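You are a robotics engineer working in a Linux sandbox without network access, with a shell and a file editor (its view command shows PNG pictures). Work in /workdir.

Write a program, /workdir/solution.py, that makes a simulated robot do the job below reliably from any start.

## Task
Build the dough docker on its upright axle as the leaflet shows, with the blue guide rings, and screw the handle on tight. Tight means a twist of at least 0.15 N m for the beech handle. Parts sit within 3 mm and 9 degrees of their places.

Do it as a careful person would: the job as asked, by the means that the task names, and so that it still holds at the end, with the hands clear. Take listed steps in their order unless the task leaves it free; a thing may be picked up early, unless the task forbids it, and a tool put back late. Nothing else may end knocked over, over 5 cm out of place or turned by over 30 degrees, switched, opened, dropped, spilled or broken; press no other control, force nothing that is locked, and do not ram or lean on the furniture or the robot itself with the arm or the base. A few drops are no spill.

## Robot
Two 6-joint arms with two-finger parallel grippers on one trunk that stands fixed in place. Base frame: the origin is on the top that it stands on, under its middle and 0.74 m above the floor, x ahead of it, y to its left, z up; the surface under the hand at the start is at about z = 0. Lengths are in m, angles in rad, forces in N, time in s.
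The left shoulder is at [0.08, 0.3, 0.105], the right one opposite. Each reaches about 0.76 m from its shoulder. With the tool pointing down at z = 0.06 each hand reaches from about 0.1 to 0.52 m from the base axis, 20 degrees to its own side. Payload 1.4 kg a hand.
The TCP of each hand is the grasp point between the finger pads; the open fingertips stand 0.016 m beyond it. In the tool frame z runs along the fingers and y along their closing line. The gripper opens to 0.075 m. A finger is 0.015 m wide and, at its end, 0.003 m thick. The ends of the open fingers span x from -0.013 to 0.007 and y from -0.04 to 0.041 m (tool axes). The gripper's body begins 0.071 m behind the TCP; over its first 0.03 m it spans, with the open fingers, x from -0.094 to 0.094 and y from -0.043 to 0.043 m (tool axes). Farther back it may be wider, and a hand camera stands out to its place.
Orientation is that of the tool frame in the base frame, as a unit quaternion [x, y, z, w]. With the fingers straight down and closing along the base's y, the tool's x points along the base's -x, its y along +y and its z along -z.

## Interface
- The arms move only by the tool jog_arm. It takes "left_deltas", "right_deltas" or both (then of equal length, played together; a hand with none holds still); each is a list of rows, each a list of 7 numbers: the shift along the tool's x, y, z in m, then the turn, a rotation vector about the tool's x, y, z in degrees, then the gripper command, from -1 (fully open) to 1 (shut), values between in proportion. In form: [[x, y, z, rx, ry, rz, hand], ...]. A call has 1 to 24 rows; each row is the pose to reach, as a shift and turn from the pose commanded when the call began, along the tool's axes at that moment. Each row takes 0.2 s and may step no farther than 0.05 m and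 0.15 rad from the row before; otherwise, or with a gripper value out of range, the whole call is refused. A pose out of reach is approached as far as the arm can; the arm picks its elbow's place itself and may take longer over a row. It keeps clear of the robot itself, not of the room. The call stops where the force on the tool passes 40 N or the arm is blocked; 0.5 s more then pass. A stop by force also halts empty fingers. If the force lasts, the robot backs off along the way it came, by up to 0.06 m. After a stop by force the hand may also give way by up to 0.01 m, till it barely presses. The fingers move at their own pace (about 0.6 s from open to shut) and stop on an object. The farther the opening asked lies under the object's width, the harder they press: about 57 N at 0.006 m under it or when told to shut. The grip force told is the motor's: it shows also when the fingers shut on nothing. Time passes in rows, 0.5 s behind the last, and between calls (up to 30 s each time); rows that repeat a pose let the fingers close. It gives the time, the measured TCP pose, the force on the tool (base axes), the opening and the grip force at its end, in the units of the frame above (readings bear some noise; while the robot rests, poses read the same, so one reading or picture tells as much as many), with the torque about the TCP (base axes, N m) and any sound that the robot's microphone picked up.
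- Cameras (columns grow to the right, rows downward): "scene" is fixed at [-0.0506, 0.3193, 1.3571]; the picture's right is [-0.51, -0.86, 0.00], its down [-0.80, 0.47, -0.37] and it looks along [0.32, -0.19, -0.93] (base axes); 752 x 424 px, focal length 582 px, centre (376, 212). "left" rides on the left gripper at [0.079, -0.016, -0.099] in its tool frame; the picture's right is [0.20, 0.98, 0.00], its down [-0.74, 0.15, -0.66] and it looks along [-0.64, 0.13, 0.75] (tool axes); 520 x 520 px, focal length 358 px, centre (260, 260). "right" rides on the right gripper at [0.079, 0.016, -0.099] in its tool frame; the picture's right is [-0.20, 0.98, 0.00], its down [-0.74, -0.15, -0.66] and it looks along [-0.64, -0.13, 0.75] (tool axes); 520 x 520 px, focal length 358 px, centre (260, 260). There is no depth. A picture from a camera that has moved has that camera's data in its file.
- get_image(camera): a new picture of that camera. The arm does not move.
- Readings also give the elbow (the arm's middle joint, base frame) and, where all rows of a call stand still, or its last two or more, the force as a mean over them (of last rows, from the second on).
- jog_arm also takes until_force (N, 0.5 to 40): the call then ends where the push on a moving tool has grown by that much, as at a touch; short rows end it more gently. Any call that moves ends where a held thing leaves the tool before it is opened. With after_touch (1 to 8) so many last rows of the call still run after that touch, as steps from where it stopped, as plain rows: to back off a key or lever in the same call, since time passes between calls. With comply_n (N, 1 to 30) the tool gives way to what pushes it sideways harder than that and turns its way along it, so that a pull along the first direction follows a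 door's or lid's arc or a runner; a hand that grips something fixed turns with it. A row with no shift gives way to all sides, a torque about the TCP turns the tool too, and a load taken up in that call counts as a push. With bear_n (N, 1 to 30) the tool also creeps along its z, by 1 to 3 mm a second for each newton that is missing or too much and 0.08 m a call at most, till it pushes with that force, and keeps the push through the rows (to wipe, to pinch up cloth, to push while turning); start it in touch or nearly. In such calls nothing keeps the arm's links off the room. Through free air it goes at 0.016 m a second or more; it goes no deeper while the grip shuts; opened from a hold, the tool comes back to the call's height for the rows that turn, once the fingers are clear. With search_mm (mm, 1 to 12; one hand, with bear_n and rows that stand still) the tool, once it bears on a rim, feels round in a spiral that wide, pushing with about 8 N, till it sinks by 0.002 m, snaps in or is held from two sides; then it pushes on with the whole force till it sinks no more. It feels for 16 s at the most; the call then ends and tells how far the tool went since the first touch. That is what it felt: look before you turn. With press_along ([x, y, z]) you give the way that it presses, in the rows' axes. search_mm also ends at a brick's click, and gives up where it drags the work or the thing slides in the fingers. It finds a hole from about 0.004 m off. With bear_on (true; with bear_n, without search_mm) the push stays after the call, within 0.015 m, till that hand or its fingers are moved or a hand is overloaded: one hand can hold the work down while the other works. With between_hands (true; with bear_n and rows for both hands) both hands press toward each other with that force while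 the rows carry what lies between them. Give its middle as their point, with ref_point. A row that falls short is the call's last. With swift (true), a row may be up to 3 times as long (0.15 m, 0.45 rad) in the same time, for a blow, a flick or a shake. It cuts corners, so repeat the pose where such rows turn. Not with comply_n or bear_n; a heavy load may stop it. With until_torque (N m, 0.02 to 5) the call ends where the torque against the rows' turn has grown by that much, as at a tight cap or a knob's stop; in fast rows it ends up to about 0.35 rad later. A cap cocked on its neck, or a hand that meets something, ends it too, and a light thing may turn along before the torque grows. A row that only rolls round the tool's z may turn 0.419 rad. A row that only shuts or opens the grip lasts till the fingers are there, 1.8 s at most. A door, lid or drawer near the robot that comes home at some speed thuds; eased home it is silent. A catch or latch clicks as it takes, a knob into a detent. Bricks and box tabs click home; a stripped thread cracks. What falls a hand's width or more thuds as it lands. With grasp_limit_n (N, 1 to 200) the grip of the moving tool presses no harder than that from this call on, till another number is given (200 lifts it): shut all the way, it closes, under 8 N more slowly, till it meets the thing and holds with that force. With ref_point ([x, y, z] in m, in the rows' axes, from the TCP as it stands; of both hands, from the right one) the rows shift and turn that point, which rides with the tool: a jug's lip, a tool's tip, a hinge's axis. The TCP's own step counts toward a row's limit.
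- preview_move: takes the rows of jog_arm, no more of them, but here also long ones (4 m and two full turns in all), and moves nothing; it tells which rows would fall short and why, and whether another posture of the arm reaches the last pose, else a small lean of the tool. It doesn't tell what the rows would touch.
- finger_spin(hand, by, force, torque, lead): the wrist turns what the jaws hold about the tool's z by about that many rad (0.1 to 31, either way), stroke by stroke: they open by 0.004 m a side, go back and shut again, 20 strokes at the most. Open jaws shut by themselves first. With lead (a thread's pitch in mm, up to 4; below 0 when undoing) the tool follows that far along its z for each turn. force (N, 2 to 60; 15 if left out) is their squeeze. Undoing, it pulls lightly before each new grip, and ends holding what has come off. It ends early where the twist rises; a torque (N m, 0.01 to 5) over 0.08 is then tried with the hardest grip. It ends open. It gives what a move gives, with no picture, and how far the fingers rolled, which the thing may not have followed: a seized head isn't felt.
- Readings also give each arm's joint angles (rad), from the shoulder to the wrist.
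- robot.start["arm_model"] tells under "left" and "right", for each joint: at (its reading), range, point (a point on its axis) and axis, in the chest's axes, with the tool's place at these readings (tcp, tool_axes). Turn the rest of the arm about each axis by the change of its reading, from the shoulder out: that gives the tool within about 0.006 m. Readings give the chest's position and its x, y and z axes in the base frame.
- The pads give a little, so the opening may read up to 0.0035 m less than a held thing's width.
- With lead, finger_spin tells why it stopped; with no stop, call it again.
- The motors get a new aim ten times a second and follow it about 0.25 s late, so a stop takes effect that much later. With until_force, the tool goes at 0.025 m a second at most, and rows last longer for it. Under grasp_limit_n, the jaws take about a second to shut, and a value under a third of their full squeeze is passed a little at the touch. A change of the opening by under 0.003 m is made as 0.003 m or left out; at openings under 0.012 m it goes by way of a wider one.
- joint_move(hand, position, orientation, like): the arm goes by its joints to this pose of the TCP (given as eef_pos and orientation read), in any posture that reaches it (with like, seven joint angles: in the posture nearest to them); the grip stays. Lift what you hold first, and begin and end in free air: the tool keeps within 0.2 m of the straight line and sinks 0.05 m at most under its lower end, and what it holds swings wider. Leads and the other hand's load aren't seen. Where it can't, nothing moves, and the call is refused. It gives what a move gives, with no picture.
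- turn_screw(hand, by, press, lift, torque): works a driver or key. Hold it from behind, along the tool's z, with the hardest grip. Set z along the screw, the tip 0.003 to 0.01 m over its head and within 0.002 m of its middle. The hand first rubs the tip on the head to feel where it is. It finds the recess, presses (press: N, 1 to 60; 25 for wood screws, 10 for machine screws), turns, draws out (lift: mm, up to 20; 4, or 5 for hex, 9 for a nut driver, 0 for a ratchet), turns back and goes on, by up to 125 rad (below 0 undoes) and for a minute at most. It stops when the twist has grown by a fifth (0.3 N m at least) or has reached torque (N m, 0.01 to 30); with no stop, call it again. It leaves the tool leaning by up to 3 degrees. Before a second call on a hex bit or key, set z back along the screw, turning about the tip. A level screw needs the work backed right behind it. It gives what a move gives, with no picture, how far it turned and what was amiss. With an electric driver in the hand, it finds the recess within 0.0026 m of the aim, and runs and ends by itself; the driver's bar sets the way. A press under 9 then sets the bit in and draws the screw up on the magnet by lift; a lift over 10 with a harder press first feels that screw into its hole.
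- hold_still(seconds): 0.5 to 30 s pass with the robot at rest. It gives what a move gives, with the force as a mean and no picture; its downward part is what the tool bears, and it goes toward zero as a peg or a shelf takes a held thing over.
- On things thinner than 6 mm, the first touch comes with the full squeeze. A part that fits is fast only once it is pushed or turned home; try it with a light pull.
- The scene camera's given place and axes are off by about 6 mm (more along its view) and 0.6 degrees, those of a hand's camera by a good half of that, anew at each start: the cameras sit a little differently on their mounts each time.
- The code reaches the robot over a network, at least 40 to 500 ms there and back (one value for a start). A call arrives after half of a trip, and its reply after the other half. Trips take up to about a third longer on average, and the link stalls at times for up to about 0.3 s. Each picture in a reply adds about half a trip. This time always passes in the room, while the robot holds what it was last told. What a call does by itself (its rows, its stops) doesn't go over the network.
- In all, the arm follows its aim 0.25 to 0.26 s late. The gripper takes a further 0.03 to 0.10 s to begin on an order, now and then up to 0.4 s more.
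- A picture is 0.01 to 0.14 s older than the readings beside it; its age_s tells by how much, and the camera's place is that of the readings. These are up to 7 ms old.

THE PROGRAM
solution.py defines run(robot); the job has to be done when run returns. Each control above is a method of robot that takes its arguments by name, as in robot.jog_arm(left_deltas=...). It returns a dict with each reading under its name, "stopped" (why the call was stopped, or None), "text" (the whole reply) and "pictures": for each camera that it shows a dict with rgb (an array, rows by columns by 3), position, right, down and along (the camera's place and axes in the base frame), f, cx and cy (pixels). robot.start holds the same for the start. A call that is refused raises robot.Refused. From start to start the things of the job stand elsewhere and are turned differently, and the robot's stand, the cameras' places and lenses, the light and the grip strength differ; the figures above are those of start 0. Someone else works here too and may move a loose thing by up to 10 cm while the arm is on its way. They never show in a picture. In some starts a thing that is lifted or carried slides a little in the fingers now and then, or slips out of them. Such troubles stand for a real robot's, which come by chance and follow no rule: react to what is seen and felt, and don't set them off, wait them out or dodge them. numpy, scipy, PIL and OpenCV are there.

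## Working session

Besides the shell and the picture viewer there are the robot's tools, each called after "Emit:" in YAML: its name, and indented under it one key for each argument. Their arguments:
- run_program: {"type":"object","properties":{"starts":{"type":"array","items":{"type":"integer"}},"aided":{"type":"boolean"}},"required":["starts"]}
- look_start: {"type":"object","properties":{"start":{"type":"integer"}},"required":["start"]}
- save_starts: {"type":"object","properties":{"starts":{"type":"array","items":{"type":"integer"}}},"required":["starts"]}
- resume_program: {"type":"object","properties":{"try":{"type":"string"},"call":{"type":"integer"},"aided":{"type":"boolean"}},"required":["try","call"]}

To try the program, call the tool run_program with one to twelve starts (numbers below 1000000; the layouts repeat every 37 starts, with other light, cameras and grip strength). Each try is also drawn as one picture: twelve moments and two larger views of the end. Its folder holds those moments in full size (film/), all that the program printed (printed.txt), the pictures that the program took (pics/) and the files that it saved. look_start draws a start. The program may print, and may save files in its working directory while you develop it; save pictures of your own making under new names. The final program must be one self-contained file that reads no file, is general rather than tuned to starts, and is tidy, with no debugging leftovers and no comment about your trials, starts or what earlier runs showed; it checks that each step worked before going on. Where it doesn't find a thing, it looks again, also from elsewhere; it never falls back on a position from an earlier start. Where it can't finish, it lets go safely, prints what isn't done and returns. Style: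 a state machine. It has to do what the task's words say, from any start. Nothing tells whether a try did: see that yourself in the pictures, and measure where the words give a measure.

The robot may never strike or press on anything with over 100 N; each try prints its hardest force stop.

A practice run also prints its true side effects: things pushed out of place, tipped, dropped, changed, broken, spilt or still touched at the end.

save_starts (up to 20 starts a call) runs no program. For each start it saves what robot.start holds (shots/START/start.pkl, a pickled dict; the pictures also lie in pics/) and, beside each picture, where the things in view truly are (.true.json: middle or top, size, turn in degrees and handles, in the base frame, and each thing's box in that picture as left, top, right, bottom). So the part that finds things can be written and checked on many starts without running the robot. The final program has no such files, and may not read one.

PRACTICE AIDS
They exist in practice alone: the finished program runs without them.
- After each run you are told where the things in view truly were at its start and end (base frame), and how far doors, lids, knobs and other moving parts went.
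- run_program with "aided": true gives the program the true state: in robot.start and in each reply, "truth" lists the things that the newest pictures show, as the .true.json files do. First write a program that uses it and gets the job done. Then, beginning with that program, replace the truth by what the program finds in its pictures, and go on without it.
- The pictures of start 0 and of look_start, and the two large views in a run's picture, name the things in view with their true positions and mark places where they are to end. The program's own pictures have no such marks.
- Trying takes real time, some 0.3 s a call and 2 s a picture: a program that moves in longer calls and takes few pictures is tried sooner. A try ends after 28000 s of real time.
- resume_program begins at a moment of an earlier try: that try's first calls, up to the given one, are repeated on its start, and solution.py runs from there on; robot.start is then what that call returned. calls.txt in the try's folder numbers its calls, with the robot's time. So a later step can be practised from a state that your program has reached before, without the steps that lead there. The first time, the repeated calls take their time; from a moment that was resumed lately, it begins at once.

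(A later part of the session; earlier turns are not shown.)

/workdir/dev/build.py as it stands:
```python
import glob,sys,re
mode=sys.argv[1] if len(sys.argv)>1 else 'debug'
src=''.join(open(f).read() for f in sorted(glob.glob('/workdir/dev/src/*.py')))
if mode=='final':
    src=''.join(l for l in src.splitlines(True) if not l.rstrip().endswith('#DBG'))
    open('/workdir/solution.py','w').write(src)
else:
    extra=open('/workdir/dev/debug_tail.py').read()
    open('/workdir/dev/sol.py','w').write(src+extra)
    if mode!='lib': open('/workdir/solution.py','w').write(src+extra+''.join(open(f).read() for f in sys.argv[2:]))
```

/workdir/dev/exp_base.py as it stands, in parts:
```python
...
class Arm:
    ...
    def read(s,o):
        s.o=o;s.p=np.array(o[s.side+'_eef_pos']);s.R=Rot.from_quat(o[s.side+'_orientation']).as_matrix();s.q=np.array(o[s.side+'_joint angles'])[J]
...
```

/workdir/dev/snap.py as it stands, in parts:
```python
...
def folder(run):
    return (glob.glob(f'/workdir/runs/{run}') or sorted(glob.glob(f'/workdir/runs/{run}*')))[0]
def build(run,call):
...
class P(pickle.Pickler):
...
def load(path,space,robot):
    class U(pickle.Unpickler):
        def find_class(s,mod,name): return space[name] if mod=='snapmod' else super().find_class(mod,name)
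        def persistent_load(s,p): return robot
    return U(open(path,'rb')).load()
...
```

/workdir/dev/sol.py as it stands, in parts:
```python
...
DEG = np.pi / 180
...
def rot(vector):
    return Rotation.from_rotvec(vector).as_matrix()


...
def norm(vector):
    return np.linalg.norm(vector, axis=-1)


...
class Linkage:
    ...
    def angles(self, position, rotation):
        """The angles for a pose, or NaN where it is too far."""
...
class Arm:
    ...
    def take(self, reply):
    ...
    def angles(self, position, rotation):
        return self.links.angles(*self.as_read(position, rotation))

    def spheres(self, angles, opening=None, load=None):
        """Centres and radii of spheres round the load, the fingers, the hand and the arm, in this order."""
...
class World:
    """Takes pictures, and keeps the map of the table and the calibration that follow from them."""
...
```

```bash
cd /workdir/runs; grep -n -B12 -A8 'TROUBLE' 019_start126/out.txt | cut -c1-260 | head -50; grep -E 'stroke' 019_start126/out.txt | cut -c1-170 | awk 'NR<8 || NR%5==0 || NR>46'; grep -A14 "MOUNT \['handle" 019_start126/out.txt | cut -c1-200
```

```text
7-[21] plate [ 0.3146  0.4292 -0.24  ] 0.8510
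8-[21] leaflet [0.494  0.6531 1.28  ] 0.9403
9-[32] stand [0.3092 0.4242 0.    ] 0.8245
10-[32] plate [ 0.3142  0.4271 -1.2   ] 0.8419
11-[32] leaflet [ 0.493   0.6606 -0.1813] 0.9403
12-[32] things left 31 [('blue ring', 4, [0.286, 0.566]), ('blue ring', 4, [0.424, 0.566]), ('red ring', 3, [0.438, 0.215]), ('red ring', 3, [0.398, 0.72]), ('wheel', 7, [0.328, 0.266]), ('wheel', 5, [0.209, 0.331]), ('spacer', 7, [0.397, 0.35]), ('spacer', 4,
13-[32] == CALIBRATE ['blue ring']
14-[40] stand [0.312 0.426 0.   ] 0.8475
15-[40] plate [ 0.3164  0.4289 -1.2   ] 0.8140
16-[40] leaflet [0.4952 0.6552 1.2   ] 0.9587
17-[41] TEXT ['the left forearm leant on something, up to 15 N']
18-[42] TEXT ['the left forearm leant on something, up to 6 N']
19:[42] TROUBLE the right arm fell short
20-[42] == RECOVER ['blue ring']
21-[45] == CALIBRATE ['blue ring']
22-[60] stand [0.3092 0.4242 0.    ] 0.8607
23-[60] plate [ 0.3127  0.4293 -1.56  ] 0.7791
24-[60] leaflet [ 0.4927  0.662  -0.2133] 0.9584
25-[70] stand [0.3078 0.424  0.    ] 0.8639
26-[70] plate [ 0.3117  0.4281 -1.36  ] 0.7707
27-[70] leaflet [0.4929 0.6618 0.1067] 0.9610
[426] strokes left 45.0000 61.6508 60.0000
[436]  stroke 60 [-1.   2.1 -0.5] 27.0000 [(27.0, 0.07), (27.0, 0.16), (27.0, 0.14), (26.7, 0.11)]
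[444]  stroke 120 [-0.5  2.  -0.4] 27.0000 [(27.0, 0.1), (27.0, 0.06), (27.0, 0.12), (27.0, 0.14)]
[452]  stroke 180 [-1.1  1.8 -0.2] 27.0000 [(27.0, 0.07), (27.0, 0.1), (27.0, 0.12), (27.0, 0.12)]
[460]  stroke 240 [-1.2  1.1  0.1] 27.0000 [(27.0, 0.09), (27.0, 0.15), (27.0, 0.11), (27.0, 0.12)]
[468]  stroke 300 [-1.5  1.5  0.5] 27.3000 [(27.0, 0.1), (27.0, 0.11), (27.0, 0.13), (27.0, 0.13)]
[476]  stroke 360 [-0.3  1.6 -0.3] 27.3000 [(27.0, 0.12), (27.0, 0.11), (27.0, 0.1), (27.0, 0.13)]
[500]  stroke 540 [-0.4  1.6 -0.3] 27.3000 [(27.3, 0.07), (27.3, 0.08), (27.3, 0.13), (27.3, 0.14)]
[540]  stroke 840 [-1.1  1.1  0.4] 27.6000 [(27.6, 0.12), (27.6, 0.12), (27.6, 0.1), (27.6, 0.13)]
[580]  stroke 1140 [-0.6  1.1 -0.4] 27.9000 [(27.9, 0.12), (27.9, 0.12), (27.9, 0.17), (27.9, 0.17)]
[620]  stroke 1440 [-0.5  1.9 -0. ] 27.9000 [(27.9, 0.1), (27.9, 0.15), (27.9, 0.12), (27.9, 0.16)]
[660]  stroke 1740 [-3.8 -0.7 -0.4] 26.4000 [(27.6, 0.63), (27.6, 0.35), (24.6, 0.11), (25.5, 0.81)]
[700]  stroke 2040 [-3.1 -0.5 -0.1] 26.4000 [(27.6, 0.6), (27.6, 0.31), (24.6, 0.14), (25.5, 0.79)]
[740]  stroke 2340 [-2.5 -0.5 -0. ] 26.4000 [(27.6, 0.59), (27.6, 0.32), (24.3, 0.05), (25.5, 0.84)]
[780]  stroke 2640 [-2.5 -1.   0.1] 26.4000 [(27.6, 0.64), (27.6, 0.28), (24.3, 0.07), (25.5, 0.96)]
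[796]  stroke 2760 [-2.3 -0.6 -0.7] 26.4000 [(27.6, 0.63), (27.6, 0.39), (24.3, 0.09), (25.5, 0.76)]
[804]  stroke 2820 [-2.7 -0.6 -0.3] 26.4000 [(27.6, 0.62), (27.6, 0.37), (24.3, 0.1), (25.5, 0.97)]
[812]  stroke 2880 [-2.9 -0.5  0.5] 26.4000 [(27.6, 0.61), (27.6, 0.34), (24.3, 0.07), (25.5, 0.83)]
[820]  stroke 2940 [-2.7 -0.6 -0. ] 26.4000 [(27.6, 0.65), (27.6, 0.29), (24.3, 0.09), (25.5, 0.83)]
[825]  stroke 2955 [ 0.9  1.1 -1.1] 26.4000 [(27.6, 0.64)]
[407] == MOUNT ['handle']
[411]    sink 0.0220 [0.  1.3 0.3]
[412]  in hand [43.4  0.  12.6] 80.0000 [44.5 -0.  11. ] 82.0000 0.7738
[412]  tip [0. 0.] None
[416]    sink 0.0040 [-0.1  0.6 -0.4]
[417]  peck [0. 8.] [-4.3 -2.3 -1.4]
[421]    sink 0.0040 [ 0.  -0.6 -0.9]
[422]  peck [0. 0.] [-1.3  0.1  5.4]
[425] == CHECK ['handle']
[426] == SCREW ['screwing']
[426] strokes left 45.0000 61.6508 60.0000
[436]  stroke 60 [-1.   2.1 -0.5] 27.0000 [(27.0, 0.07), (27.0, 0.16), (27.0, 0.14), (26.7, 0.11)]
[444]  stroke 120 [-0.5  2.  -0.4] 27.0000 [(27.0, 0.1), (27.0, 0.06), (27.0, 0.12), (27.0, 0.14)]
[452]  stroke 180 [-1.1  1.8 -0.2] 27.0000 [(27.0, 0.07), (27.0, 0.1), (27.0, 0.12), (27.0, 0.12)]
[460]  stroke 240 [-1.2  1.1  0.1] 27.0000 [(27.0, 0.09), (27.0, 0.15), (27.0, 0.11), (27.0, 0.12)]
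```

```bash
cd /workdir/runs; grep -H 'TEXT' 01[789]_start*/out.txt | cut -c1-170 | awk -F'TEXT' '{k=$2; gsub(/[0-9.]+/,"#",k); if (c[k]++<6) print}' | head -30; for d in 019_start*; do [ -f $d/out.txt ] && { echo $d $(grep strokes $d/out.txt | cut -d' ' -f3-); grep ' stroke ' $d/out.txt | awk -v d=$d '{a[NR]=$0} END{ if (d=="019_start126") for(i=24;i<=29;i++) print a[i]; else for(i=NR-1;i<=NR;i++) print a[i]}' | sed 's/^\[[0-9]*\]  stroke//; s/[()]//g; s/0000*//g'| cut -c1-200; }; done
```

```text
019_start126/out.txt:[41] TEXT ['the left forearm leant on something, up to 15 N']
019_start126/out.txt:[42] TEXT ['the left forearm leant on something, up to 6 N']
019_start143/out.txt:[310] TEXT ['stopped in row 4 (left hand): the held thing left the tool; the commanded pose is now the measured one']
019_start113 left 55.0000 51.8387 60.0000
 1440 [-0.9 -0.4  0.1] 24.6 [24.6, 0.09, 24.6, 0.13, 24.6, 0.12, 24.6, 0.23]
 1470 [-1.8 -1.4 -0.8] 24.6 [24.6, 0.32, 26.5, 0.87]
019_start114 left 70.0000 17.2396 120.0000
 1440 [1.9 1.3 0.3] 24.5 [24.5, 0.08, 24.5, 0.12, 24.5, 0.09, 24.5, 0.08, 24.5, 0.14, 24.5, 0.07, 24.5, 0.23, 24.5, 0.32]
 1455 [-2.3  1.1 -0.6] 24.7 [25.7, 0.79]
019_start118 right 70.0000 106.5956 120.0000
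 1440 [-1.6  2.1  2. ] 24.6 [24.4, 0.08, 24.4, 0.11, 24.4, 0.07, 24.4, 0.14, 24.4, 0.11, 24.4, 0.13, 24.4, 0.17, 24.4, 0.28]
 1470 [-0.6 -2.5  1.4] 24.8 [25.3, 0.86, 27.4, 0.83]
019_start121 left 70.0000 17.6657 120.0000
 1440 [0.7 1.2 0.2] 24.4 [24.4, 0.09, 24.4, 0.06, 24.4, 0.12, 24.4, 0.12, 24.4, 0.11, 24.4, 0.14, 24.4, 0.2, 24.4, 0.32]
 1455 [-2.   0.2 -1.7] 24.4 [25.5, 0.74]
019_start126 left 45.0000 61.6508 60.0000
 1440 [-0.5  1.9 -0. ] 27.9 [27.9, 0.1, 27.9, 0.15, 27.9, 0.12, 27.9, 0.16]
 1500 [-2.8 -0.5  0.2] 27.6 [27.6, 0.24, 26.7, 0.19, 24.3, 0.27, 25.5, 0.71]
 1560 [-2.2 -0.6 -0.5] 26.4 [27.6, 0.62, 27.6, 0.34, 24.6, 0.06, 25.5, 0.76]
 1620 [-2.  -0.6 -0.4] 26.4 [27.6, 0.59, 27.6, 0.33, 24.6, 0.08, 25.5, 0.74]
 1680 [-6.4 -0.9 -0.1] 26.4 [27.6, 0.49, 27.3, 0.35, 24.3, 0.17, 25.2, 0.71]
 1740 [-3.8 -0.7 -0.4] 26.4 [27.6, 0.63, 27.6, 0.35, 24.6, 0.11, 25.5, 0.81]
019_start130 left 70.0000 30.5488 120.0000
 1440 [ 0.9  1.4 -0.3] 24.8 [24.4, 0.11, 24.4, 0.07, 24.4, 0.11, 24.4, 0.07, 24.4, 0.1, 24.4, 0.1, 24.4, 0.19, 24.4, 0.28]
 1455 [-1.3 -1.3  0.3] 24.8 [25.4, 0.74]
019_start132 left 45.0000 56.3482 60.0000
 1440 [-0.1 -0.2  1. ] 24.4 [24.4, 0.09, 24.4, 0.08, 24.4, 0.08, 24.4, 0.22]
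 1470 [ 0.1 -0.7  0.2] 24.4 [24.4, 0.34, 26.3, 0.7]
019_start135 left 70.0000 84.5895 120.0000
 1440 [-0.1  1.2  0.2] 24.5 [24.5, 0.15, 24.5, 0.09, 24.5, 0.07, 24.5, 0.1, 24.5, 0.12, 24.5, 0.11, 24.5, 0.21, 24.5, 0.25]
 1455 [-1.  -0.7  0.3] 24.5 [25.7, 0.72]
019_start143 right 70.0000 109.1282 120.0000
 1440 [-1.7 -0.2  0.9] 24.6 [24.6, 0.1, 24.6, 0.1, 24.6, 0.11, 24.6, 0.12, 24.6, 0.15, 24.6, 0.09, 24.6, 0.18, 24.6, 0.33]
 1455 [ 0.8 -1.   0.1] 24.6 [25.7, 0.78]
019_start147 left 70.0000 83.2330 120.0000
 1320 [-1.6  3.4 -0.5] 24.4 [24.4, 0.11, 24.4, 0.11, 24.4, 0.07, 24.4, 0.09, 24.4, 0.05, 24.4, 0.13, 24.4, 0.11, 24.4, 0.01]
 1440 [-0.3  2.7 -1. ] 24.4 [24.4, 0.05, 24.4, 0.1, 24.4, 0.04, 24.4, 0.09, 24.4, 0.08, 24.4, 0.09, 24.4, 0.3, 25.5, 0.74]
```

```bash
cd /workdir/dev; cat > t50.py <<'EOF'
import pickle,sys,numpy as np
from sol import *
import snap
L=pickle.load(open(snap.folder('019_start126')+'/log.pkl','rb'))
class R: start=L[0][2]
w=World(R)
l,r=w.arms
for i in range(36,46):
    n,k,o=L[i]
    if 'left_eef_pos' not in o: continue
    l.take(o);r.take(o)
    a,ra=l.spheres(l.read_angles);b,rb=r.spheres(r.read_angles)
    d=norm(a[:,None]-b)-ra[:,None]-rb;j=np.unravel_index(d.argmin(),d.shape)
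    print(i,n,list(k)[:1],len(list(k.values())[0]),(l.read_angles/DEG).round(),(r.read_angles/DEG).round(),d.min().round(3),j[0]-len(a),j[1]-len(b),r.read[0].round(3),o['right_elbow'],o['left_elbow'])
print(l.rest/DEG,l.base,r.base)
EOF
python build.py lib; python t50.py; ls /workdir/runs/019_start126/film | head -20; sed -n 36,46p /workdir/runs/019_start126/calls.txt
```

```text
36 jog_arm ['right_deltas'] 20 [ 60. -32.  74.  89.   0.   0.] [  85.  -37.   71.   88.   -1. -102.] 0.209 -6 -41 [ 0.04  -0.086  0.402] [0.0469, -0.439, 0.3159] [0.0001, 0.1948, 0.328]
40 jog_arm ['right_deltas'] 11 [ 60. -30.  74.  89.   0.   0.] [  64.   12.   47.   50.   52. -103.] 0.073 -6 -40 [0.107 0.151 0.463] [0.0918, -0.2341, 0.364] [0.0049, 0.204, 0.3341]
41 jog_arm ['right_deltas'] 2 [ 60. -32.  74.  89.   0.   0.] [  64.   12.   47.   49.   52. -103.] 0.072 -7 -40 [0.111 0.156 0.458] [0.093, -0.2322, 0.3631] [-0.001, 0.1952, 0.3281]
42 jog_arm ['right_deltas'] 3 [ 60. -33.  74.  89.   0.   0.] [  64.   12.   47.   49.   51. -103.] 0.072 -7 -40 [0.11  0.155 0.459] [0.0931, -0.2329, 0.3629] [-0.001, 0.1952, 0.3281]
43 jog_arm ['right_deltas'] 24 [ 60. -32.  74.  89.   0.   0.] [-32. -22.  68.  80.  12. -23.] 0.333 -6 -6 [ 0.314 -0.396  0.36 ] [-0.0091, -0.2579, 0.349] [-0.001, 0.1952, 0.3281]
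44 jog_arm ['right_deltas'] 6 [ 60. -32.  74.  89.   0.   0.] [-60. -32.  73.  88.   0.  -0.] 0.27 -6 -6 [ 0.162 -0.474  0.331] [-0.0009, -0.196, 0.328] [-0.001, 0.1952, 0.3281]
45 jog_arm ['right_deltas'] 3 [ 60. -32.  74.  89.   0.   0.] [-60. -32.  73.  88.   0.  -0.] 0.27 -6 -6 [ 0.162 -0.474  0.332] [-0.0011, -0.1951, 0.3279] [-0.001, 0.1952, 0.3281]
[ 59.9743 -32.4211  73.496   88.9251   0.0197   0.0165] [0.06   0.3002 0.    ] [ 0.06   -0.2998  0.    ]
00_0s.png
01_38s.png
02_98s.png
03_156s.png
04_248s.png
05_384s.png
06_588s.png
07_765s.png
08_945s.png
09_1105s.png
10_1361s.png
11_1658s.png
36 89.6 s jog_arm
37 90.1 s get_image
38 91.1 s get_image
39 92.2 s get_image
40 98.4 s jog_arm
41 100.0 s jog_arm
42 101.5 s jog_arm
43 107.4 s jog_arm
44 109.6 s jog_arm
45 111.1 s jog_arm
46 117.1 s jog_arm
```

```bash
cd /workdir/dev; cat > t51.py <<'EOF'
import pickle,sys,numpy as np
from sol import *
import snap
job,state,r,L=snap.build('019_start126',32)
print(state,r.i)
w=job.world;l,ra=w.arms
aim=ra.aim
for i in range(33,43):
    n,k,o=L[i]
    if n!='jog_arm' or 'right_deltas' not in k: print(i,n,list(k));continue
    R=np.array(k['right_deltas']);P=aim[0]+R[:,:3]@aim[1].T;M=aim[1]@rot(R[:,3:6]*DEG);aim=P[-1],M[-1]
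    A=ra.links.angles(P,M);a,r1=l.spheres(l.rest);b,r2=ra.spheres(A)
    d=(norm(a[None,:,None]-b[:,None])-r1[:,None]-r2).min((1,2))
    print(i,P[-1].round(3),(A[-1]/DEG).round(),np.round(o['right_eef_pos'],3),o['stopped'],(d*1e3).round().astype(int).tolist())
print(L[40][2]['text']);print(L[41][2]['text'])
EOF
python t51.py
```

```text
calibrate: the right arm fell short
RECOVER 41
33 [0.107 0.151 0.463] [  64.   12.   47.   50.   52. -103.] [ 0.162 -0.473  0.332] None [70, 70, 70]
34 get_image ['camera']
35 get_image ['camera']
36 [ 0.129 -0.19   0.695] [ 52.  12.  44. 275.  11. 157.] [ 0.04  -0.086  0.402] None [81, 89, 102, 116, 129, 148, 172, 189, 201, 217, 234, 252, 271, 287, 290, 292, 294, 295, 296, 297]
37 get_image ['camera']
38 get_image ['camera']
39 get_image ['camera']
40 [ 0.202 -0.286  0.961] [ 40.  nan  nan  nan -20. 145.] [0.107 0.151 0.463] None [321, -9223372036854775808, -9223372036854775808, -9223372036854775808, -9223372036854775808, -9223372036854775808, -9223372036854775808, -9223372036854775808, -9223372036854775808, -9223372036854775808, -9223372036854775808]
41 [ 0.211 -0.293  0.912] [ 39.  nan  nan  nan -24. 146.] [0.111 0.156 0.458] None [-9223372036854775808, -9223372036854775808]
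42 [ 0.211 -0.293  0.912] [ 39.  nan  nan  nan -24. 146.] [0.11  0.155 0.459] None [-9223372036854775808, -9223372036854775808, -9223372036854775808]
clock: 98.4
left_eef_pos: [0.1642, 0.481, 0.3189]
left_orientation: [-0.462, 0.793, 0.198, 0.344]
left_force: [4.4, 6.0, 3.3]
left_moment: [-0.07, 0.04, 0.05]
left_grip_width: 0.075
left_grip_force: 0.0
left_joint angles: [-1.049, -0.518, 0.0, 1.527, 1.318, 1.571, 0.005]
left_elbow: [0.0049, 0.204, 0.3341]
right_eef_pos: [0.1072, 0.1513, 0.4627]
right_orientation: [0.001, 0.771, 0.566, -0.292]
right_force: [-2.2, -12.1, -2.7]
right_moment: [-0.43, 0.11, 0.15]
right_grip_width: 0.075
right_grip_force: 0.4
right_joint angles: [1.112, 0.204, 0.0, 1.049, 0.632, 0.661, 1.798]
right_elbow: [0.0918, -0.2341, 0.364]
right joints allow a turn about the tool's z of: [0.175, -3.84]
the left forearm leant on something, up to 15 N
chest position: [-0.0, 0.0002, 0.1051]
chest axes: [[1.0, 0.0, 0.0], [0.0, 1.0, 0.0], [0.0, 0.0, 1.0]]
clock: 100.0
left_eef_pos: [0.1594, 0.4723, 0.3278]
left_orientation: [-0.457, 0.785, 0.208, 0.362]
left_force: [1.5, -1.0, -1.5]
left_moment: [-0.04, 0.03, 0.04]
left_grip_width: 0.075
left_grip_force: 0.0
left_joint angles: [-1.049, -0.565, 0.0, 1.527, 1.318, 1.571, 0.005]
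left_elbow: [-0.001, 0.1952, 0.3281]
right_eef_pos: [0.1108, 0.1557, 0.4578]
right_orientation: [0.008, 0.773, 0.564, -0.291]
right_force: [-2.6, -4.2, -6.9]
right_moment: [0.07, -0.03, -0.1]
right_grip_width: 0.075
right_grip_force: 0.1
right_joint angles: [1.11, 0.211, 0.0, 1.056, 0.625, 0.67, 1.801]
right_elbow: [0.093, -0.2322, 0.3631]
right joints allow a turn about the tool's z of: [0.175, -1.222]
the left forearm leant on something, up to 6 N
chest position: [-0.0, 0.0002, 0.1051]
chest axes: [[1.0, 0.0, 0.0], [0.0, 1.0, 0.0], [0.0, 0.0, 1.0]]/workdir/dev/t51.py:14: RuntimeWarning: invalid value encountered in cast
  print(i,P[-1].round(3),(A[-1]/DEG).round(),np.round(o['right_eef_pos'],3),o['stopped'],(d*1e3).round().astype(int).tolist())
```

View /workdir/runs/019_start126/film/02_98s.png

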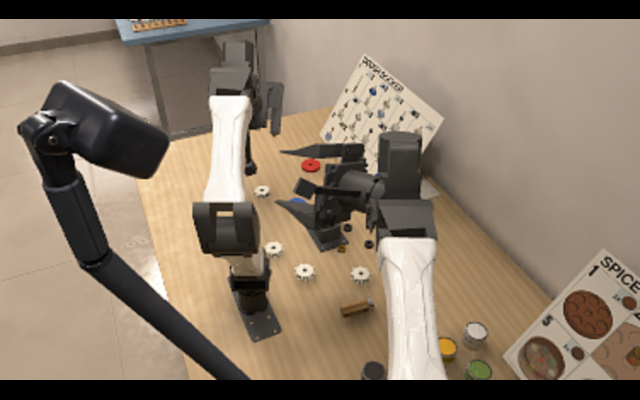

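```bash
cd /workdir/dev; sed -i 's/^aim=ra.aim/aim=ra.links.chain(ra.rest)[:2]/' t51.py; sed -i "s/(d\*1e3).round().astype(int).tolist())/(d*1e3).round().astype(int).tolist(),(A[::2]\/DEG).round().astype(int).tolist() if i==40 else '')/; /^print(L\[40\]/d" t51.py; python t51.py 2>&1 | cut -c1-420; python - <<'EOF'
import pickle,json
L=pickle.load(open('/workdir/runs/019_start126/log.pkl','rb'))
m=L[0][2]['arm_model']['left']
for k,v in m.items(): print(k,v)
EOF
```

```text
calibrate: the right arm fell short
RECOVER 41
33 [ 0.16  -0.473  0.33 ] [-60. -32.  73.  89.  -0.  -0.] [ 0.162 -0.473  0.332] None [268, 268, 268] 
34 get_image ['camera']
35 get_image ['camera']
36 [ 0.037 -0.085  0.403] [  87.  -38.   72.   87.   -2. -103.] [ 0.04  -0.086  0.402] None [276, 286, 298, 312, 327, 342, 359, 345, 326, 308, 292, 278, 267, 260, 257, 253, 235, 222, 213, 209] 
37 get_image ['camera']
38 get_image ['camera']
39 get_image ['camera']
40 [0.135 0.187 0.441] [  64.   15.   48.   44.   44. -103.] [0.107 0.151 0.463] None [190, 173, 156, 133, 112, 93, 77, 67, 63, 59, 64] [[85, -33, 70, 84, 1, -103], [81, -25, 66, 77, 9, -103], [77, -15, 62, 69, 17, -103], [73, -6, 57, 61, 26, -103], [68, 4, 53, 53, 35, -103], [64, 15, 48, 44, 44, -103]]
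41 [0.107 0.151 0.463] [  64.   12.   47.   50.   52. -103.] [0.111 0.156 0.458] None [64, 70] 
42 [0.107 0.151 0.463] [  64.   12.   47.   50.   52. -103.] [0.11  0.155 0.459] None [70, 70, 70] 
at [-1.0849, 0.37717, 0.0, 1.42419, 1.33657, 1.57673, -1.07966]
range [[-2.58309, 3.01942], [-1.53589, 2.05949], [0.0, 0.0], [0.03491, 3.05433], [-1.53589, 1.53589], [0.03491, 3.10669], [-2.05949, 2.05949]]
point [[0.06, 0.3, -0.0409], [0.0694, 0.3177, 0.0], [0.0694, 0.3177, 0.0], [0.1148, 0.4036, 0.2455], [0.2326, 0.6267, 0.2479], [0.2511, 0.6619, 0.174], [0.2326, 0.6271, 0.1386]]
axis [[0.0, 0.0, -1.0], [-0.8842, 0.467, 0.0], [0.0, 0.0, 0.0], [-0.8842, 0.467, 0.0], [-0.8842, 0.467, 0.0], [0.467, 0.8842, 0.0036], [0.0035, -0.006, 1.0]]
slides [False, False, False, False, False, False, False]
tcp [0.1881, 0.6277, 0.0078]
tool_axes [[-1.0, -0.0052, 0.0035], [-0.0052, 1.0, 0.006], [-0.0035, 0.006, -1.0]]
```

```bash
cd /workdir/dev; cat > t52.py <<'EOF'
import re,glob,sys,numpy as np
for f in sorted(glob.glob(f'/workdir/runs/{sys.argv[1]}*/out.txt')):
    rows=[];kind=None;cur=None
    for l in open(f):
        if ' plan ' in l: kind=l.split()[3][:2];cur=dict(k=kind,h=[],p=0,f=[],t='');rows.append(cur)
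        if ' in hand' in l:
            v=[float(x) for x in re.findall(r'-?\d+\.?\d*',l.split('in hand')[1])];cur['h'].append(v)
        if ' peck' in l: cur['p']+=1
    out=[]
    for r in rows:
        if len(r['h'])==2:
            a,b=r['h'];out.append('%s%+.0f%+.0f%+.0f%s'%(r['k'],b[4]-a[4],b[6]-a[6],b[7]-a[7],'' if r['p']==1+(r['k']=='ha') else '!%d'%r['p']))
        else: out.append(r['k']+'-')
    print(f.split('/')[3][9:],*out)
EOF
python t52.py 019; grep -B9 -A22 'held thing' /workdir/runs/019_start143/out.txt | cut -c1-170
```

```text
113 wh- bl-0+0+0 wh- wh+2-3+0 sp-1-3+7 wh+2-4-2 sp-0+0+0 wh-0-0-3!2 sp+0-0+1 wh- wh-0-0-1!6 bl+0+0+0 co-0+0-0 ha+1-3+6!6
114 bl+0-0+0 wh+0-0-0 sp+0+0+0 wh+1-1+0 sp+0-0+0!3 wh+0-0-0 sp+0-4+5!7 wh+1-0+1 bl+0-0+0 co+1-1+1 ha-1+2+1
118 bl+0-0+0 wh+1-1+1 sp-0+0+0 wh-2+3+0 sp-0+0-0 wh+0-1-1 sp+0+0+1 wh-0-0-2 bl+0+0+0 co- co-0+0+0 ha+1-2-0
121 bl+0-1+0 wh-0+0+1 sp-0+0+0 wh+2-2+1 sp-0+0+0 wh-0+0-0 sp-0+0+0 wh-0+1+1 bl+0+0+0 co+1-1+0 ha+0-1+1
126 sp- bl+0+0+0 wh+5-7-1 sp-0+0+0 wh+3-4-1 sp+0+0+0 wh-1+1-4 sp+0-2-6 wh+2-3+0 bl+0+0+0 co+2-4-2!2 ha- ha-0+1+3
130 bl+0+0+0 wh+2-3-1 sp-0+0-0 wh-0+0-3 sp-0+0+0 wh+0-0+0 sp-0+3+7 wh- wh-1+0-2 bl+1-1+1 co+0-1+1 ha+4-5+2
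132 bl+0-0+0 wh-0-1-1 sp+0+0+0 wh-0-0-2 sp-0+0+0!3 wh-1+1-3 sp+0+0+0!3 wh- wh-1+0-1!3 bl+0-0+0 co+0-0+0 ha- ha-0+0-1!7
135 bl+0-0+0 wh-1+0-3 sp+0+0+0 wh+2-3-1 sp-0+0+0 wh- wh- wh-1+1-2 sp- sp- sp+0-0+0 wh+2-3-2 bl-0+0+0 co+1-1+2 ha+9-12+18
143 bl-0+0-0 wh+1-1+0 sp-0+0-1 wh+1-2-0 sp+0+0+0 wh-0+0+0 sp-0+0-0 wh-2+2-0 bl- bl- bl- bl+0-0-0 co+0-3-4 ha- ha- ha- ha- ha+6-6+11
147 bl-0+0+0 wh+0-0-2 sp-0+1+0 wh+2-3+2 sp- sp-0+1+0 wh+0-1-3 sp- sp-0+1+0 wh- wh+0-1-2 bl-0+0+0 co+0-0+1 ha-7+11-11!4
[298] == CHOOSE ['blue ring']
[298] plan left blue ring [ 0.3451 -0.1566] [312.  33.   0.] -10.1000 -0.9129 None
[298] == PICK ['blue ring']
[301]  fit [-1.2  0.5  1.1] 1.0000
[303]    sink 0.0200 [-0.6  0.9 -2.1]
[304]  fit [-1.5  0.6  1.1] 0.9444
[307]    sink 0.0000 [ 0.1 -0.6  0.5]
[308]  shut 0.0550
[309]  in hand [ 6.7  0.  17. ] 33.1000 [ 5.9  0.  17. ] 33.2000 0.9306
[310] TEXT ['stopped in row 4 (left hand): the held thing left the tool; the commanded pose is now the measured one']
[310] TROUBLE the left arm was stopped in row 4 (left hand): the held thing left the tool; the commanded pose is now the measured one
[310] == RECOVER ['blue ring']
[310] LOST blue ring [ 0.3397 -0.1524  0.0527]
[315] == CHOOSE ['blue ring']
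[315] == SEARCH ['blue ring']
[318] == CHOOSE ['blue ring']
[318] plan left blue ring [ 0.3482 -0.1512] [312.  33.   0.] -10.1000 -0.9129 None
[318] == PICK ['blue ring']
[321]  fit [-0.8  0.7  0.9] 0.9861
[323]    sink 0.0200 [ 0.4  0.2 -1.8]
[324]  fit [-1.6  0.4  0.7] 0.9722
[327]    sink 0.0000 [-0.8  0.2  0.3]
[328]  shut 0.0550
[329]  in hand [ 6.8 -0.  17.1] 32.7000 [ 7.1  0.  16.6] 33.0000 0.9167
[330] == MOUNT ['blue ring']
[334]    sink 0.0220 [ 0.5  0.6 -0.4]
[335]  in hand [ 6.8 -0.  17.1] 32.7000 [ 7.2  0.  16.5] 32.8000 0.9583
[335]  tip [0.     0.8035] [ 2. -0.]
[339]    sink 0.0040 [-0.5  0.1  0.3]
[340]  peck [0.     0.8035] [ 0.3 -1.2 12.2]
[341]  low [-0.4 -0.4 -0. ]
[342] == CHECK ['blue ring']
[344]  seat [-0.6  0.3 -0.1] 0.9583 0.9583
```

```bash
cd /workdir/runs; for s in 113 114 132 147; do echo "#### $s"; python - $s <<'EOF'
import sys,re
L=open(f'/workdir/runs/019_start{sys.argv[1]}/out.txt').read().split('== CHOOSE')
for b in L:
    n=b.count(' peck')
    if n>1+("plan left handle" in b or "plan right handle" in b) or (sys.argv[1]=='132' and n):
        ls=b.splitlines()
        g=lambda k:[re.sub(r'\s+',' ',l.split(k)[1]).replace('0000','0').strip() for l in ls if k in l]
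        print(g(' plan ')[0][:70]);print('   shut',g(' shut'),'hand',g(' in hand'),'tip',g('  tip'))
        print('   ',[re.sub(r'(\.\d)\d+',r'\1',x) for x in g(' peck')],g(' low'))
EOF
done | cut -c1-420
```

```text
#### 113
left wheel [0.3507 0.4041] [102. 33. 0.] -6.8000 0.3804 None
   shut ['0.0529'] hand ['[ 8.3 0. 17.1] 33.0 [ 7.6 0. 16.7] 32.7000 0.8452', '[ 8.3 0. 17.1] 33.0 [ 7.5 0. 16.5] 30.0 0.5714'] tip ['[ 0. -0.3381] [-0.8 -0.2]']
    ['[ 0. -0.3] [-5.2 -0.1 2.4]', '[ 1.6 -0.3] [-0.4 0.1 13.3]'] ['[-1. 0. -0.1]']
left wheel [0.28 0.54] [ 6. 33. 0.] -10.2000 0.3804 None
   shut ['0.0497'] hand ['[ 8.2 -0. 17.2] 33.0 [11.5 0. 16.6] 30.9000 0.6071', '[ 8.2 -0. 17.2] 33.0 [11.2 0. 16.4] 30.1000 0.6548'] tip ['[ 0. -0.] [ 0. -0.2]']
    ['[ 0. -0.] [-4.9 0.4 0. ]', '[ 1.6 -0. ] [-5. 0. 0.3]', '[-1.6 -0. ] [-5.1 0.2 0.1]', '[0. 1.6] [-5.1 0.2 0.1]', '[ 0. -1.6] [-5.6 -0.1 0.1]', '[ 3.2 -0. ] [-1. 0.5 11.7]'] ['[-1. 0.1 -1. ]']
left handle [0.4916 0.2741] [ 0. 10. 0.] -9.3000 0.7294 None
   shut ['0.0244'] hand ['[42.1 -0. -3.8] 99.4000 [43.1 0. -3.3] 96.7000 0.6548', '[42.1 -0. -3.8] 99.4000 [44.5 0. -6. ] 102.5000 0.8571'] tip ['[0. 0.] None']
    ['[0. 8.] [-0.5 1.8 -0.7]', '[0. 0.] [ 0.3 1.8 -1. ]', '[1.6 0. ] [-0.4 2.5 -1.2]', '[-1.6 0. ] [-0.1 0.9 -1.3]', '[0. 1.6] [ 0.2 1. -1.1]', '[ 0. -1.6] [ 0. -1. 4.5]'] []
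#### 114
right spacer [ 0.2742 -0.1867] [54. 36. 0.] -9.7000 0.8380 None
   shut ['0.0228'] hand ['[ 7.8 0. 16.6] 35.8000 [ 7.4 0. 16.8] 35.1000 0.8194', '[ 7.8 0. 16.6] 35.8000 [ 7.7 0. 16.5] 35.5000 0.8194'] tip ['[0. 0.0048] [0.1 0.4]']
    ['[0. 0.0] [-4.8 -0.2 -0.5]', '[1.6 0.0] [-5.5 0.1 -0.9]', '[-1.6 0.0] [-0.4 0.3 13.9]'] ['[-1. 0.1 2.3]']
right spacer [ 0.1538 -0.1208] [102. 36. 0.] -9.5000 0.8380 None
   shut ['0.0228'] hand ['[ 9.1 -0. 16.7] 36.3000 [ 6.6 -0. 18.6] 30.5000 0.5000', '[ 9.1 -0. 16.7] 36.3000 [ 6.8 0. 15. ] 35.7000 0.8056'] tip ['[ 0. -0.1244] [-0.2 0.7]']
    ['[ 0. -0.1] [-3.8 -0.4 1.9]', '[ 1.6 -0.1] [-5.7 0.2 1.7]', '[-1.6 -0.1] [-5.7 -0.1 2.1]', '[0. 1.4] [-4.2 -0.1 1.9]', '[ 0. -1.7] [-4.3 0.3 1.8]', '[ 3.2 -0.1] [-3.5 0.4 1.8]', '[-3.2 -0.1] [ 0.2 0.2 18.2]'] ['[-1. -1.2 2.9]']
#### 132
left blue ring [0.3436 0.0956] [324. 33. 0.] -10.2000 0.2840 None
   shut ['0.0552'] hand ['[ 6.1 0. 16.6] 32.9000 [ 4.8 0. 17.6] 32.6000 0.8611', '[ 6.1 0. 16.6] 32.9000 [ 5.1 0. 17.4] 33.0 0.9167'] tip ['[0. 0.0242] [0. 0.1]']
    ['[0. 0.0] [ 0.7 0.1 13.1]'] ['[ 0.5 -0.1 -1.1]']
left wheel [0.4111 0.2731] [354. 33. 0.] -10.2000 0.2840 None
   shut ['0.0532'] hand ['[ 7.4 0. 16.6] 32.8000 [ 9.2 0. 13.6] 32.6000 0.6190', '[ 7.4 0. 16.6] 32.8000 [ 9.1 0. 12.9] 31.3000 0.4286'] tip ['[0. 0.624] [1.5 0.4]']
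    ['[0. 0.6] [-0.3 -0.2 12.8]'] ['[ 0.2 0.6 -0.7]']
left spacer [0.2308 0.4877] [48. 33. 0.] -10.2000 0.2840 None
   shut ['0.0227'] hand ['[ 6.6 -0. 17.3] 33.0 [ 6.1 -0. 17.9] 32.4000 0.7917', '[ 6.6 -0. 17.3] 33.0 [ 6.2 -0. 17.9] 32.8000 0.8472'] tip ['[0. 0.5168] [1.2 0.4]']
    ['[0. 0.5] [-0.6 -0.1 12.2]'] ['[ 0.9 0.6 -1.4]']
left wheel [0.3339 0.5827] [48. 33. 0.] -10.1000 0.2840 None
   shut ['0.0529'] hand ['[ 7.6 -0. 16.4] 32.8000 [ 9.2 0. 13.7] 32.6000 0.6071', '[ 7.6 -0. 16.4] 32.8000 [ 8.8 0. 13.5] 30.7000 0.4643'] tip ['[ 0. -0.0517] [-0.1 -0.1]']
    ['[ 0. -0.0] [ 0.1 0.3 12.6]'] ['[ 0.6 -0.1 -1.1]']
left spacer [0.3755 0.1915] [342. 33. 0.] -10.2000 0.2840 None
   shut ['0.0230'] hand ['[ 6. 0. 16.3] 33.0 [ 5.3 -0. 17. ] 32.6000 0.7639', '[ 6. 0. 16.3] 33.0 [ 5. -0. 17.4] 32.6000 0.7917'] tip ['[ 0. -0.025] [-0. -0.3]']
    ['[ 0. -0.0] [-4.6 0.3 -0.9]', '[ 1.6 -0.0] [-5.4 0.1 -1. ]', '[-1.6 -0.0] [ 0. -0.1 11.7]'] ['[ 1.6 0.7 -0.2]']
left wheel [0.5825 0.314 ] [60. 33. 0.] -9.7000 0.2840 None
   shut ['0.0524'] hand ['[ 7.3 0. 16.8] 33.0 [ 6.4 0. 17.2] 32.3000 0.5476', '[ 7.3 0. 16.8] 33.0 [ 5.1 0. 18.2] 29.7000 0.5119'] tip ['[ 0. -0.1886] [-0.4 -0.3]']
    ['[ 0. -0.1] [ 0.1 0. 12.9]'] ['[ 0. 0.3 -0.1]']
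left spacer [0.2752 0.2738] [12. 33. 0.] -9.9000 0.2840 None
   shut ['0.0227'] hand ['[ 6.8 -0. 17.1] 33.1000 [ 6.1 -0. 17.6] 32.7000 0.7639', '[ 6.8 -0. 17.1] 33.1000 [ 6.1 -0. 17.6] 32.9000 0.8333'] tip ['[0. 0.4136] [1. 0.]']
    ['[0. 0.4] [-4.7 0. -0.4]', '[1.6 0.4] [-5.1 -0.1 -0.5]', '[-1.6 0.4] [ 0.9 0.3 12.9]'] ['[0.9 0.4 0.7]']
left wheel [0.25 0.57] [36. 33. 0.] -10.1000 0.2840 None
   shut ['0.0524'] hand ['[ 7.6 -0. 16.9] 33.0 [ 4.9 0. 17.7] 32.8000 0.7262', '[ 7.6 -0. 16.9] 33.0 [ 4.1 0. 18.2] 32.0 0.6429'] tip ['[0. 0.0025] [ 0.1 -0.3]']
    ['[0. 0.0] [-4.7 0.3 1.1]', '[1.6 0.0] [-5.1 -0.3 0.9]', '[-1.6 0.0] [ 0.9 -0.1 12.6]'] ['[1.1 0.2 0.2]']
left blue ring [0.2211 0.3532] [60. 33. 0.] -9.7000 0.2840 None
   shut ['0.0549'] hand ['[ 6.3 0. 16.3] 33.0 [ 6.7 -0. 16.2] 33.0 0.8056', '[ 6.3 0. 16.3] 33.0 [ 6.9 0. 16. ] 33.2000 0.9167'] tip ['[0. 0.587] [ 1.6 -0.5]']
    ['[0. 0.5] [ 0.4 -0.1 11.6]'] ['[ 0.6 -0.4 -1. ]']
left collar [0.184 0.2067] [270. 33. 0.] -9.6000 0.2840 None
   shut ['0.0199'] hand ['[ 6.1 0. 18. ] 33.1000 [ 5.6 -0. 18.3] 32.4000 0.7917', '[ 6.1 0. 18. ] 33.1000 [ 5.7 -0. 18.2] 32.6000 0.7639'] tip ['[0. 0.5015] [1.2 0. ]']
    ['[0. 0.5] [ 0.4 0.1 13.3]'] ['[ 0.7 0.2 -0.3]']
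left handle [0.4726 0.4611] [ 0. 10. 0.] -9.1000 -0.2396 None
   shut ['0.0244'] hand ['[42.9 -0. -2.9] 100.3000 [47.2 -0. -6.2] 103.8000 0.5833', '[42.9 -0. -2.9] 100.3000 [46.9 -0. -5.9] 102.5000 0.6548'] tip ['[0. 0.] None']
    ['[0. 8.] [-0.8 -2.3 -3.7]', '[0. 0.] [-1.5 -1.7 -2.9]', '[1.6 0. ] [ 0. -1.5 -2.8]', '[-1.6 0. ] [-1. -2. -3.]', '[0. 1.6] [-1.4 -2.3 -3.2]', '[ 0. -1.6] [-0.5 -1.4 -2.9]', '[3.2 0. ] [-0.6 1. 2.9]'] []
#### 147
left handle [0.2609 0.4191] [ 0. 15. -24.] -6.6000 0.2294 None
   shut ['0.0274'] hand ['[41.8 -0. 6.6] 104.9000 [48.2 0. 1.1] 108.0 0.4643', '[41.8 -0. 6.6] 104.9000 [41.1 0. 11.8] 97.2000 0.4286'] tip ['[0. 0.] None']
    ['[0. 8.] [-1.2 -0.5 -8.4]', '[0. 0.] [-0.7 -0. -7.4]', '[1.6 0. ] [-1.2 -0.7 -7.8]', '[-1.6 0. ] [-1.2 0.6 -1.4]'] []
```

```bash
cd /workdir/dev; cat > t53.py <<'EOF'
import pickle,sys,cv2,numpy as np,glob
tiles=[]
for s,kind,nth in [(113,'spacer',0),(114,'spacer',2),(126,'spacer',2),(130,'spacer',2),(143,'collar',0),(126,'collar',0),(135,'handle',0),(143,'handle',-1),(147,'handle',0),(113,'handle',0)]:
    d=f'/workdir/runs/019_start{s}';K=[k for k in pickle.load(open(d+'/keep.pkl','rb')) if k[1]=='hand' and k[7]['kind']==kind]
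    pairs=[(a,b) for a,b in zip(K,K[1:]) if np.allclose(a[7]['hold'][0],b[7]['hold'][0])]
    L=pickle.load(open(d+'/log.pkl','rb'));ims=[]
    for k in pairs[nth]:
        im=L[k[0]][2]['pictures'][k[2]]['rgb'];im=im if k[2]=='left' else im[:,::-1]
        c=im[190:330,180:320] if kind!='handle' else im[90:370,110:390]
        ims.append(cv2.resize(np.ascontiguousarray(c),(240,240),interpolation=cv2.INTER_CUBIC))
    t=np.vstack(ims);cv2.putText(t,f'{s} {kind}',(4,14),0,0.5,(255,255,0),1);tiles.append(t)
cv2.imwrite('a.png',np.vstack([np.hstack(tiles[:5]),np.hstack(tiles[5:])])[...,::-1])
EOF
rm -f a.png; python t53.py
```

```text
(no output)
```

View /workdir/dev/a.png

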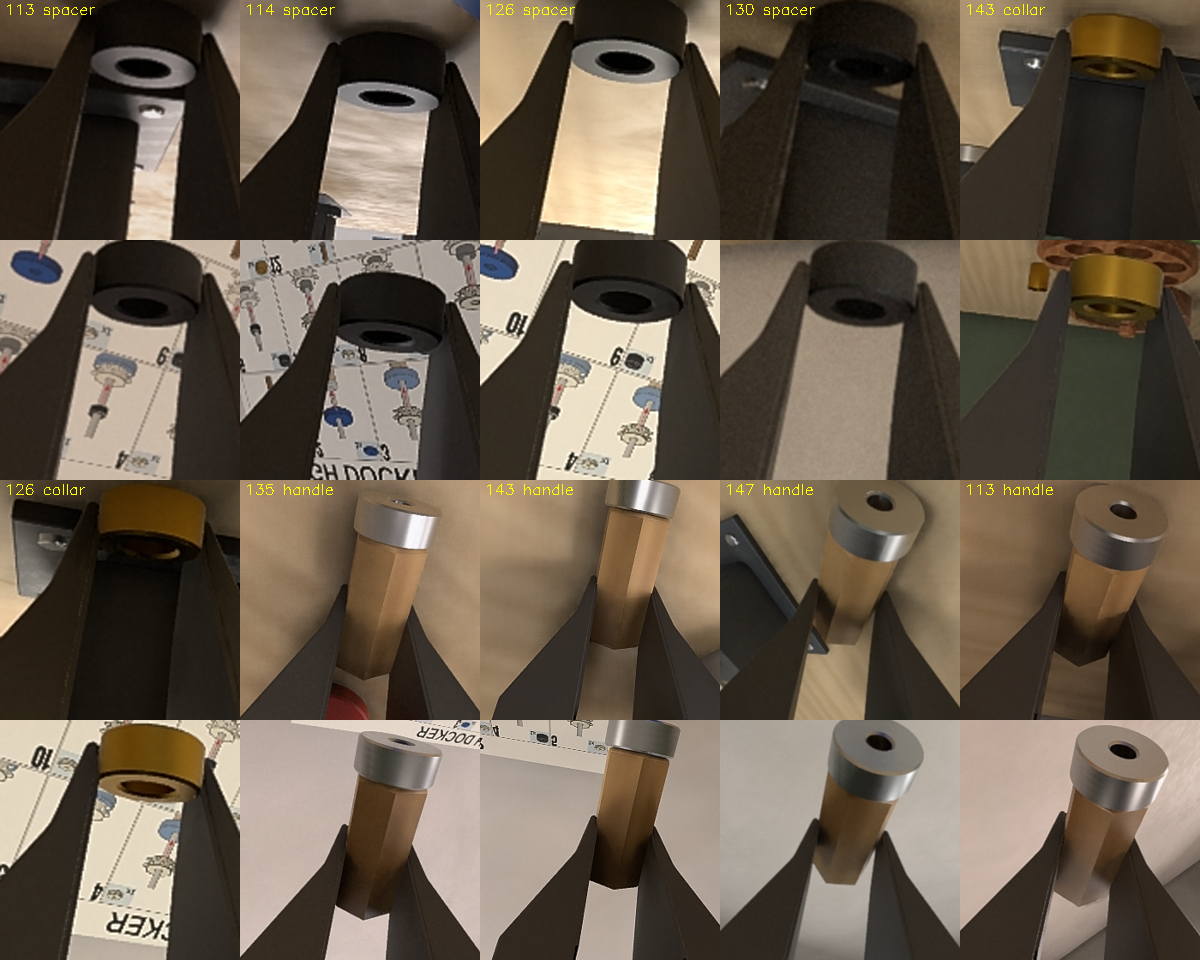

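```bash
cd /workdir/dev; cat > t54.py <<'EOF'
import pickle,sys,numpy as np,glob
first=True
for d in sorted(glob.glob(f'/workdir/runs/{sys.argv[1]}*')):
    try: K=[k for k in pickle.load(open(d+'/keep.pkl','rb')) if k[1]=='hand']
    except FileNotFoundError: continue
    L=pickle.load(open(d+'/log.pkl','rb'));out=[]
    for a,b in zip(K,K[1:]):
        if not np.allclose(a[7]['hold'][0],b[7]['hold'][0]): continue
        bx=[]
        for k in (a,b):
            T=L[k[0]][2]['truth'];p,r=k[7]['pose'];c=p+r@k[7]['hold'][0]
            if first: print(type(T),str(T)[:600]);first=False
            T=T if isinstance(T,list) else T[k[2]]
            T=[t for t in T if k[7]['kind'].split()[-1] in t['name']]
            t=min(T,key=lambda t:np.linalg.norm(np.array(t.get('middle',t.get('top')))-c)) if T else None
            bx.append(None if t is None else (np.array(t.get('middle',t.get('top')))-p)@r*1e3)
        out.append(a[7]['kind'][:2]+('?' if bx[0] is None or bx[1] is None else '%+.0f%+.0f%+.0f'%tuple(bx[1]-bx[0])))
    print(d[-3:],*out)
EOF
python t54.py 019
```

```text
<class 'list'> [{'name': 'blue guide ring', 'centre': [0.319, 0.496, 0.006], 'size': [0.056, 0.056, 0.011], 'yaw': 4.0, 'tilt': 0, 'foot_top_z': [0.0, 0.011]}, {'name': 'white studded wheel', 'centre': [0.346, 0.406, 0.007], 'size': [0.054, 0.054, 0.014], 'yaw': 114.0, 'tilt': 0, 'foot_top_z': [0.0, 0.014]}, {'name': 'black spacer', 'centre': [0.125, 0.467, 0.006], 'size': [0.024, 0.024, 0.011], 'yaw': -134.0, 'tilt': 0, 'foot_top_z': [0.0, 0.011]}, {'name': 'white studded wheel', 'centre': [0.148, 0.376, 0.007], 'size': [0.054, 0.054, 0.014], 'yaw': -167.0, 'tilt': 0, 'foot_top_z': [0.0, 0.014]}, {'name': 'Traceback (most recent call last):
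  File "/workdir/dev/t54.py", line 15, in <module>
    t=min(T,key=lambda t:np.linalg.norm(np.array(t.get('middle',t.get('top')))-c)) if T else None
      ~~~^^^^^^^^^^^^^^^^^^^^^^^^^^^^^^^^^^^^^^^^^^^^^^^^^^^^^^^^^^^^^^^^^^^^^^^^^
  File "/workdir/dev/t54.py", line 15, in <lambda>
    t=min(T,key=lambda t:np.linalg.norm(np.array(t.get('middle',t.get('top')))-c)) if T else None
                                        ~~~~~~~~~~~~~~~~~~~~~~~~~~~~~~~~~~~~~~^~
TypeError: unsupported operand type(s) for -: 'NoneType' and 'float'
```

```bash
cd /workdir/dev; sed -i "s/t.get('middle',t.get('top'))/t['centre']/g; s/first=True/first=False/" t54.py; python t54.py 019;  python t54.py 018
```

```text
113 bl-0+1+1 wh+0+1-0 sp+2+0-1 wh+0-1-1 sp-0+2+1 wh+4-2-2 sp+2+2+0 wh+0-1+0 bl+2+4-1 co+0+3+0 ha-3+4-3
114 bl+2+0-0 wh+0+2-0 sp+3+0-0 wh+2-2+1 sp+2+2-1 wh+1+1+0 sp+1+5+0 wh+1+0-1 bl+1+0-0 co+1+0-0 ha+0+2-2
118 bl+2+0-1 wh+3-9-2 sp+1+0-1 wh+2+3-3 sp+2+1-1 wh+1-4-1 sp-4+1+5 wh+6+1-4 bl+0+2+1 co+5+6-5 ha-11+5+0
121 bl-2-2+1 wh-1-0+0 sp-1-2+1 wh-1-1+1 sp-0-0+1 wh-1-2+1 sp-0-0+1 wh-1+0-1 bl-1+1+2 co+2+2+0 ha+2+0-5
126 bl+2-1-0 wh+3-1-1 sp-1+0+1 wh-1-1-0 sp+1-1+2 wh+3+1-4 sp+3+0-1 wh-2+5-0 bl+2-3+3 co+7+2-5 ha-3+5-5
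130 bl+7+1-4 wh+4+1-1 sp+6+1-1 wh+0-5-1 sp+6+2-4 wh+3+0-1 sp+0-4-0 wh+4+1-3 bl+2-1+1 co-0-0-0 ha-1+2-7
132 bl+1-6-2 wh+0-3-1 sp-3+1+3 wh-4+2+2 sp+0-3-0 wh-8+1+1 sp+1-1+1 wh-5+2+3 bl-4+1+3 co-1-11+1 ha+9-7+2
135 bl-1-1+2 wh-2-0+2 sp+2-0-0 wh+2-1-0 sp-3-2+1 wh-2-2+3 sp-2-1+2 wh-3-1-0 bl+1-1-3 co+3+0+0 ha+4+0-4
143 bl+1+1-1 wh-0-3-2 sp+1-1-2 wh+3+2-3 sp+0-2-1 wh+0-1-1 sp+3-8-1 wh+0-3-0 bl+1-3-0 co-0-3-1 ha+4+14-2
147 bl+6+4-3 wh+6+0-5 sp+5+3-4 wh+6+4-4 sp+7+1-7 wh+6-0-6 sp+7+2-0 wh+6+0-2 bl+4+1-1 co+6+3-4 ha+1-2-2
```

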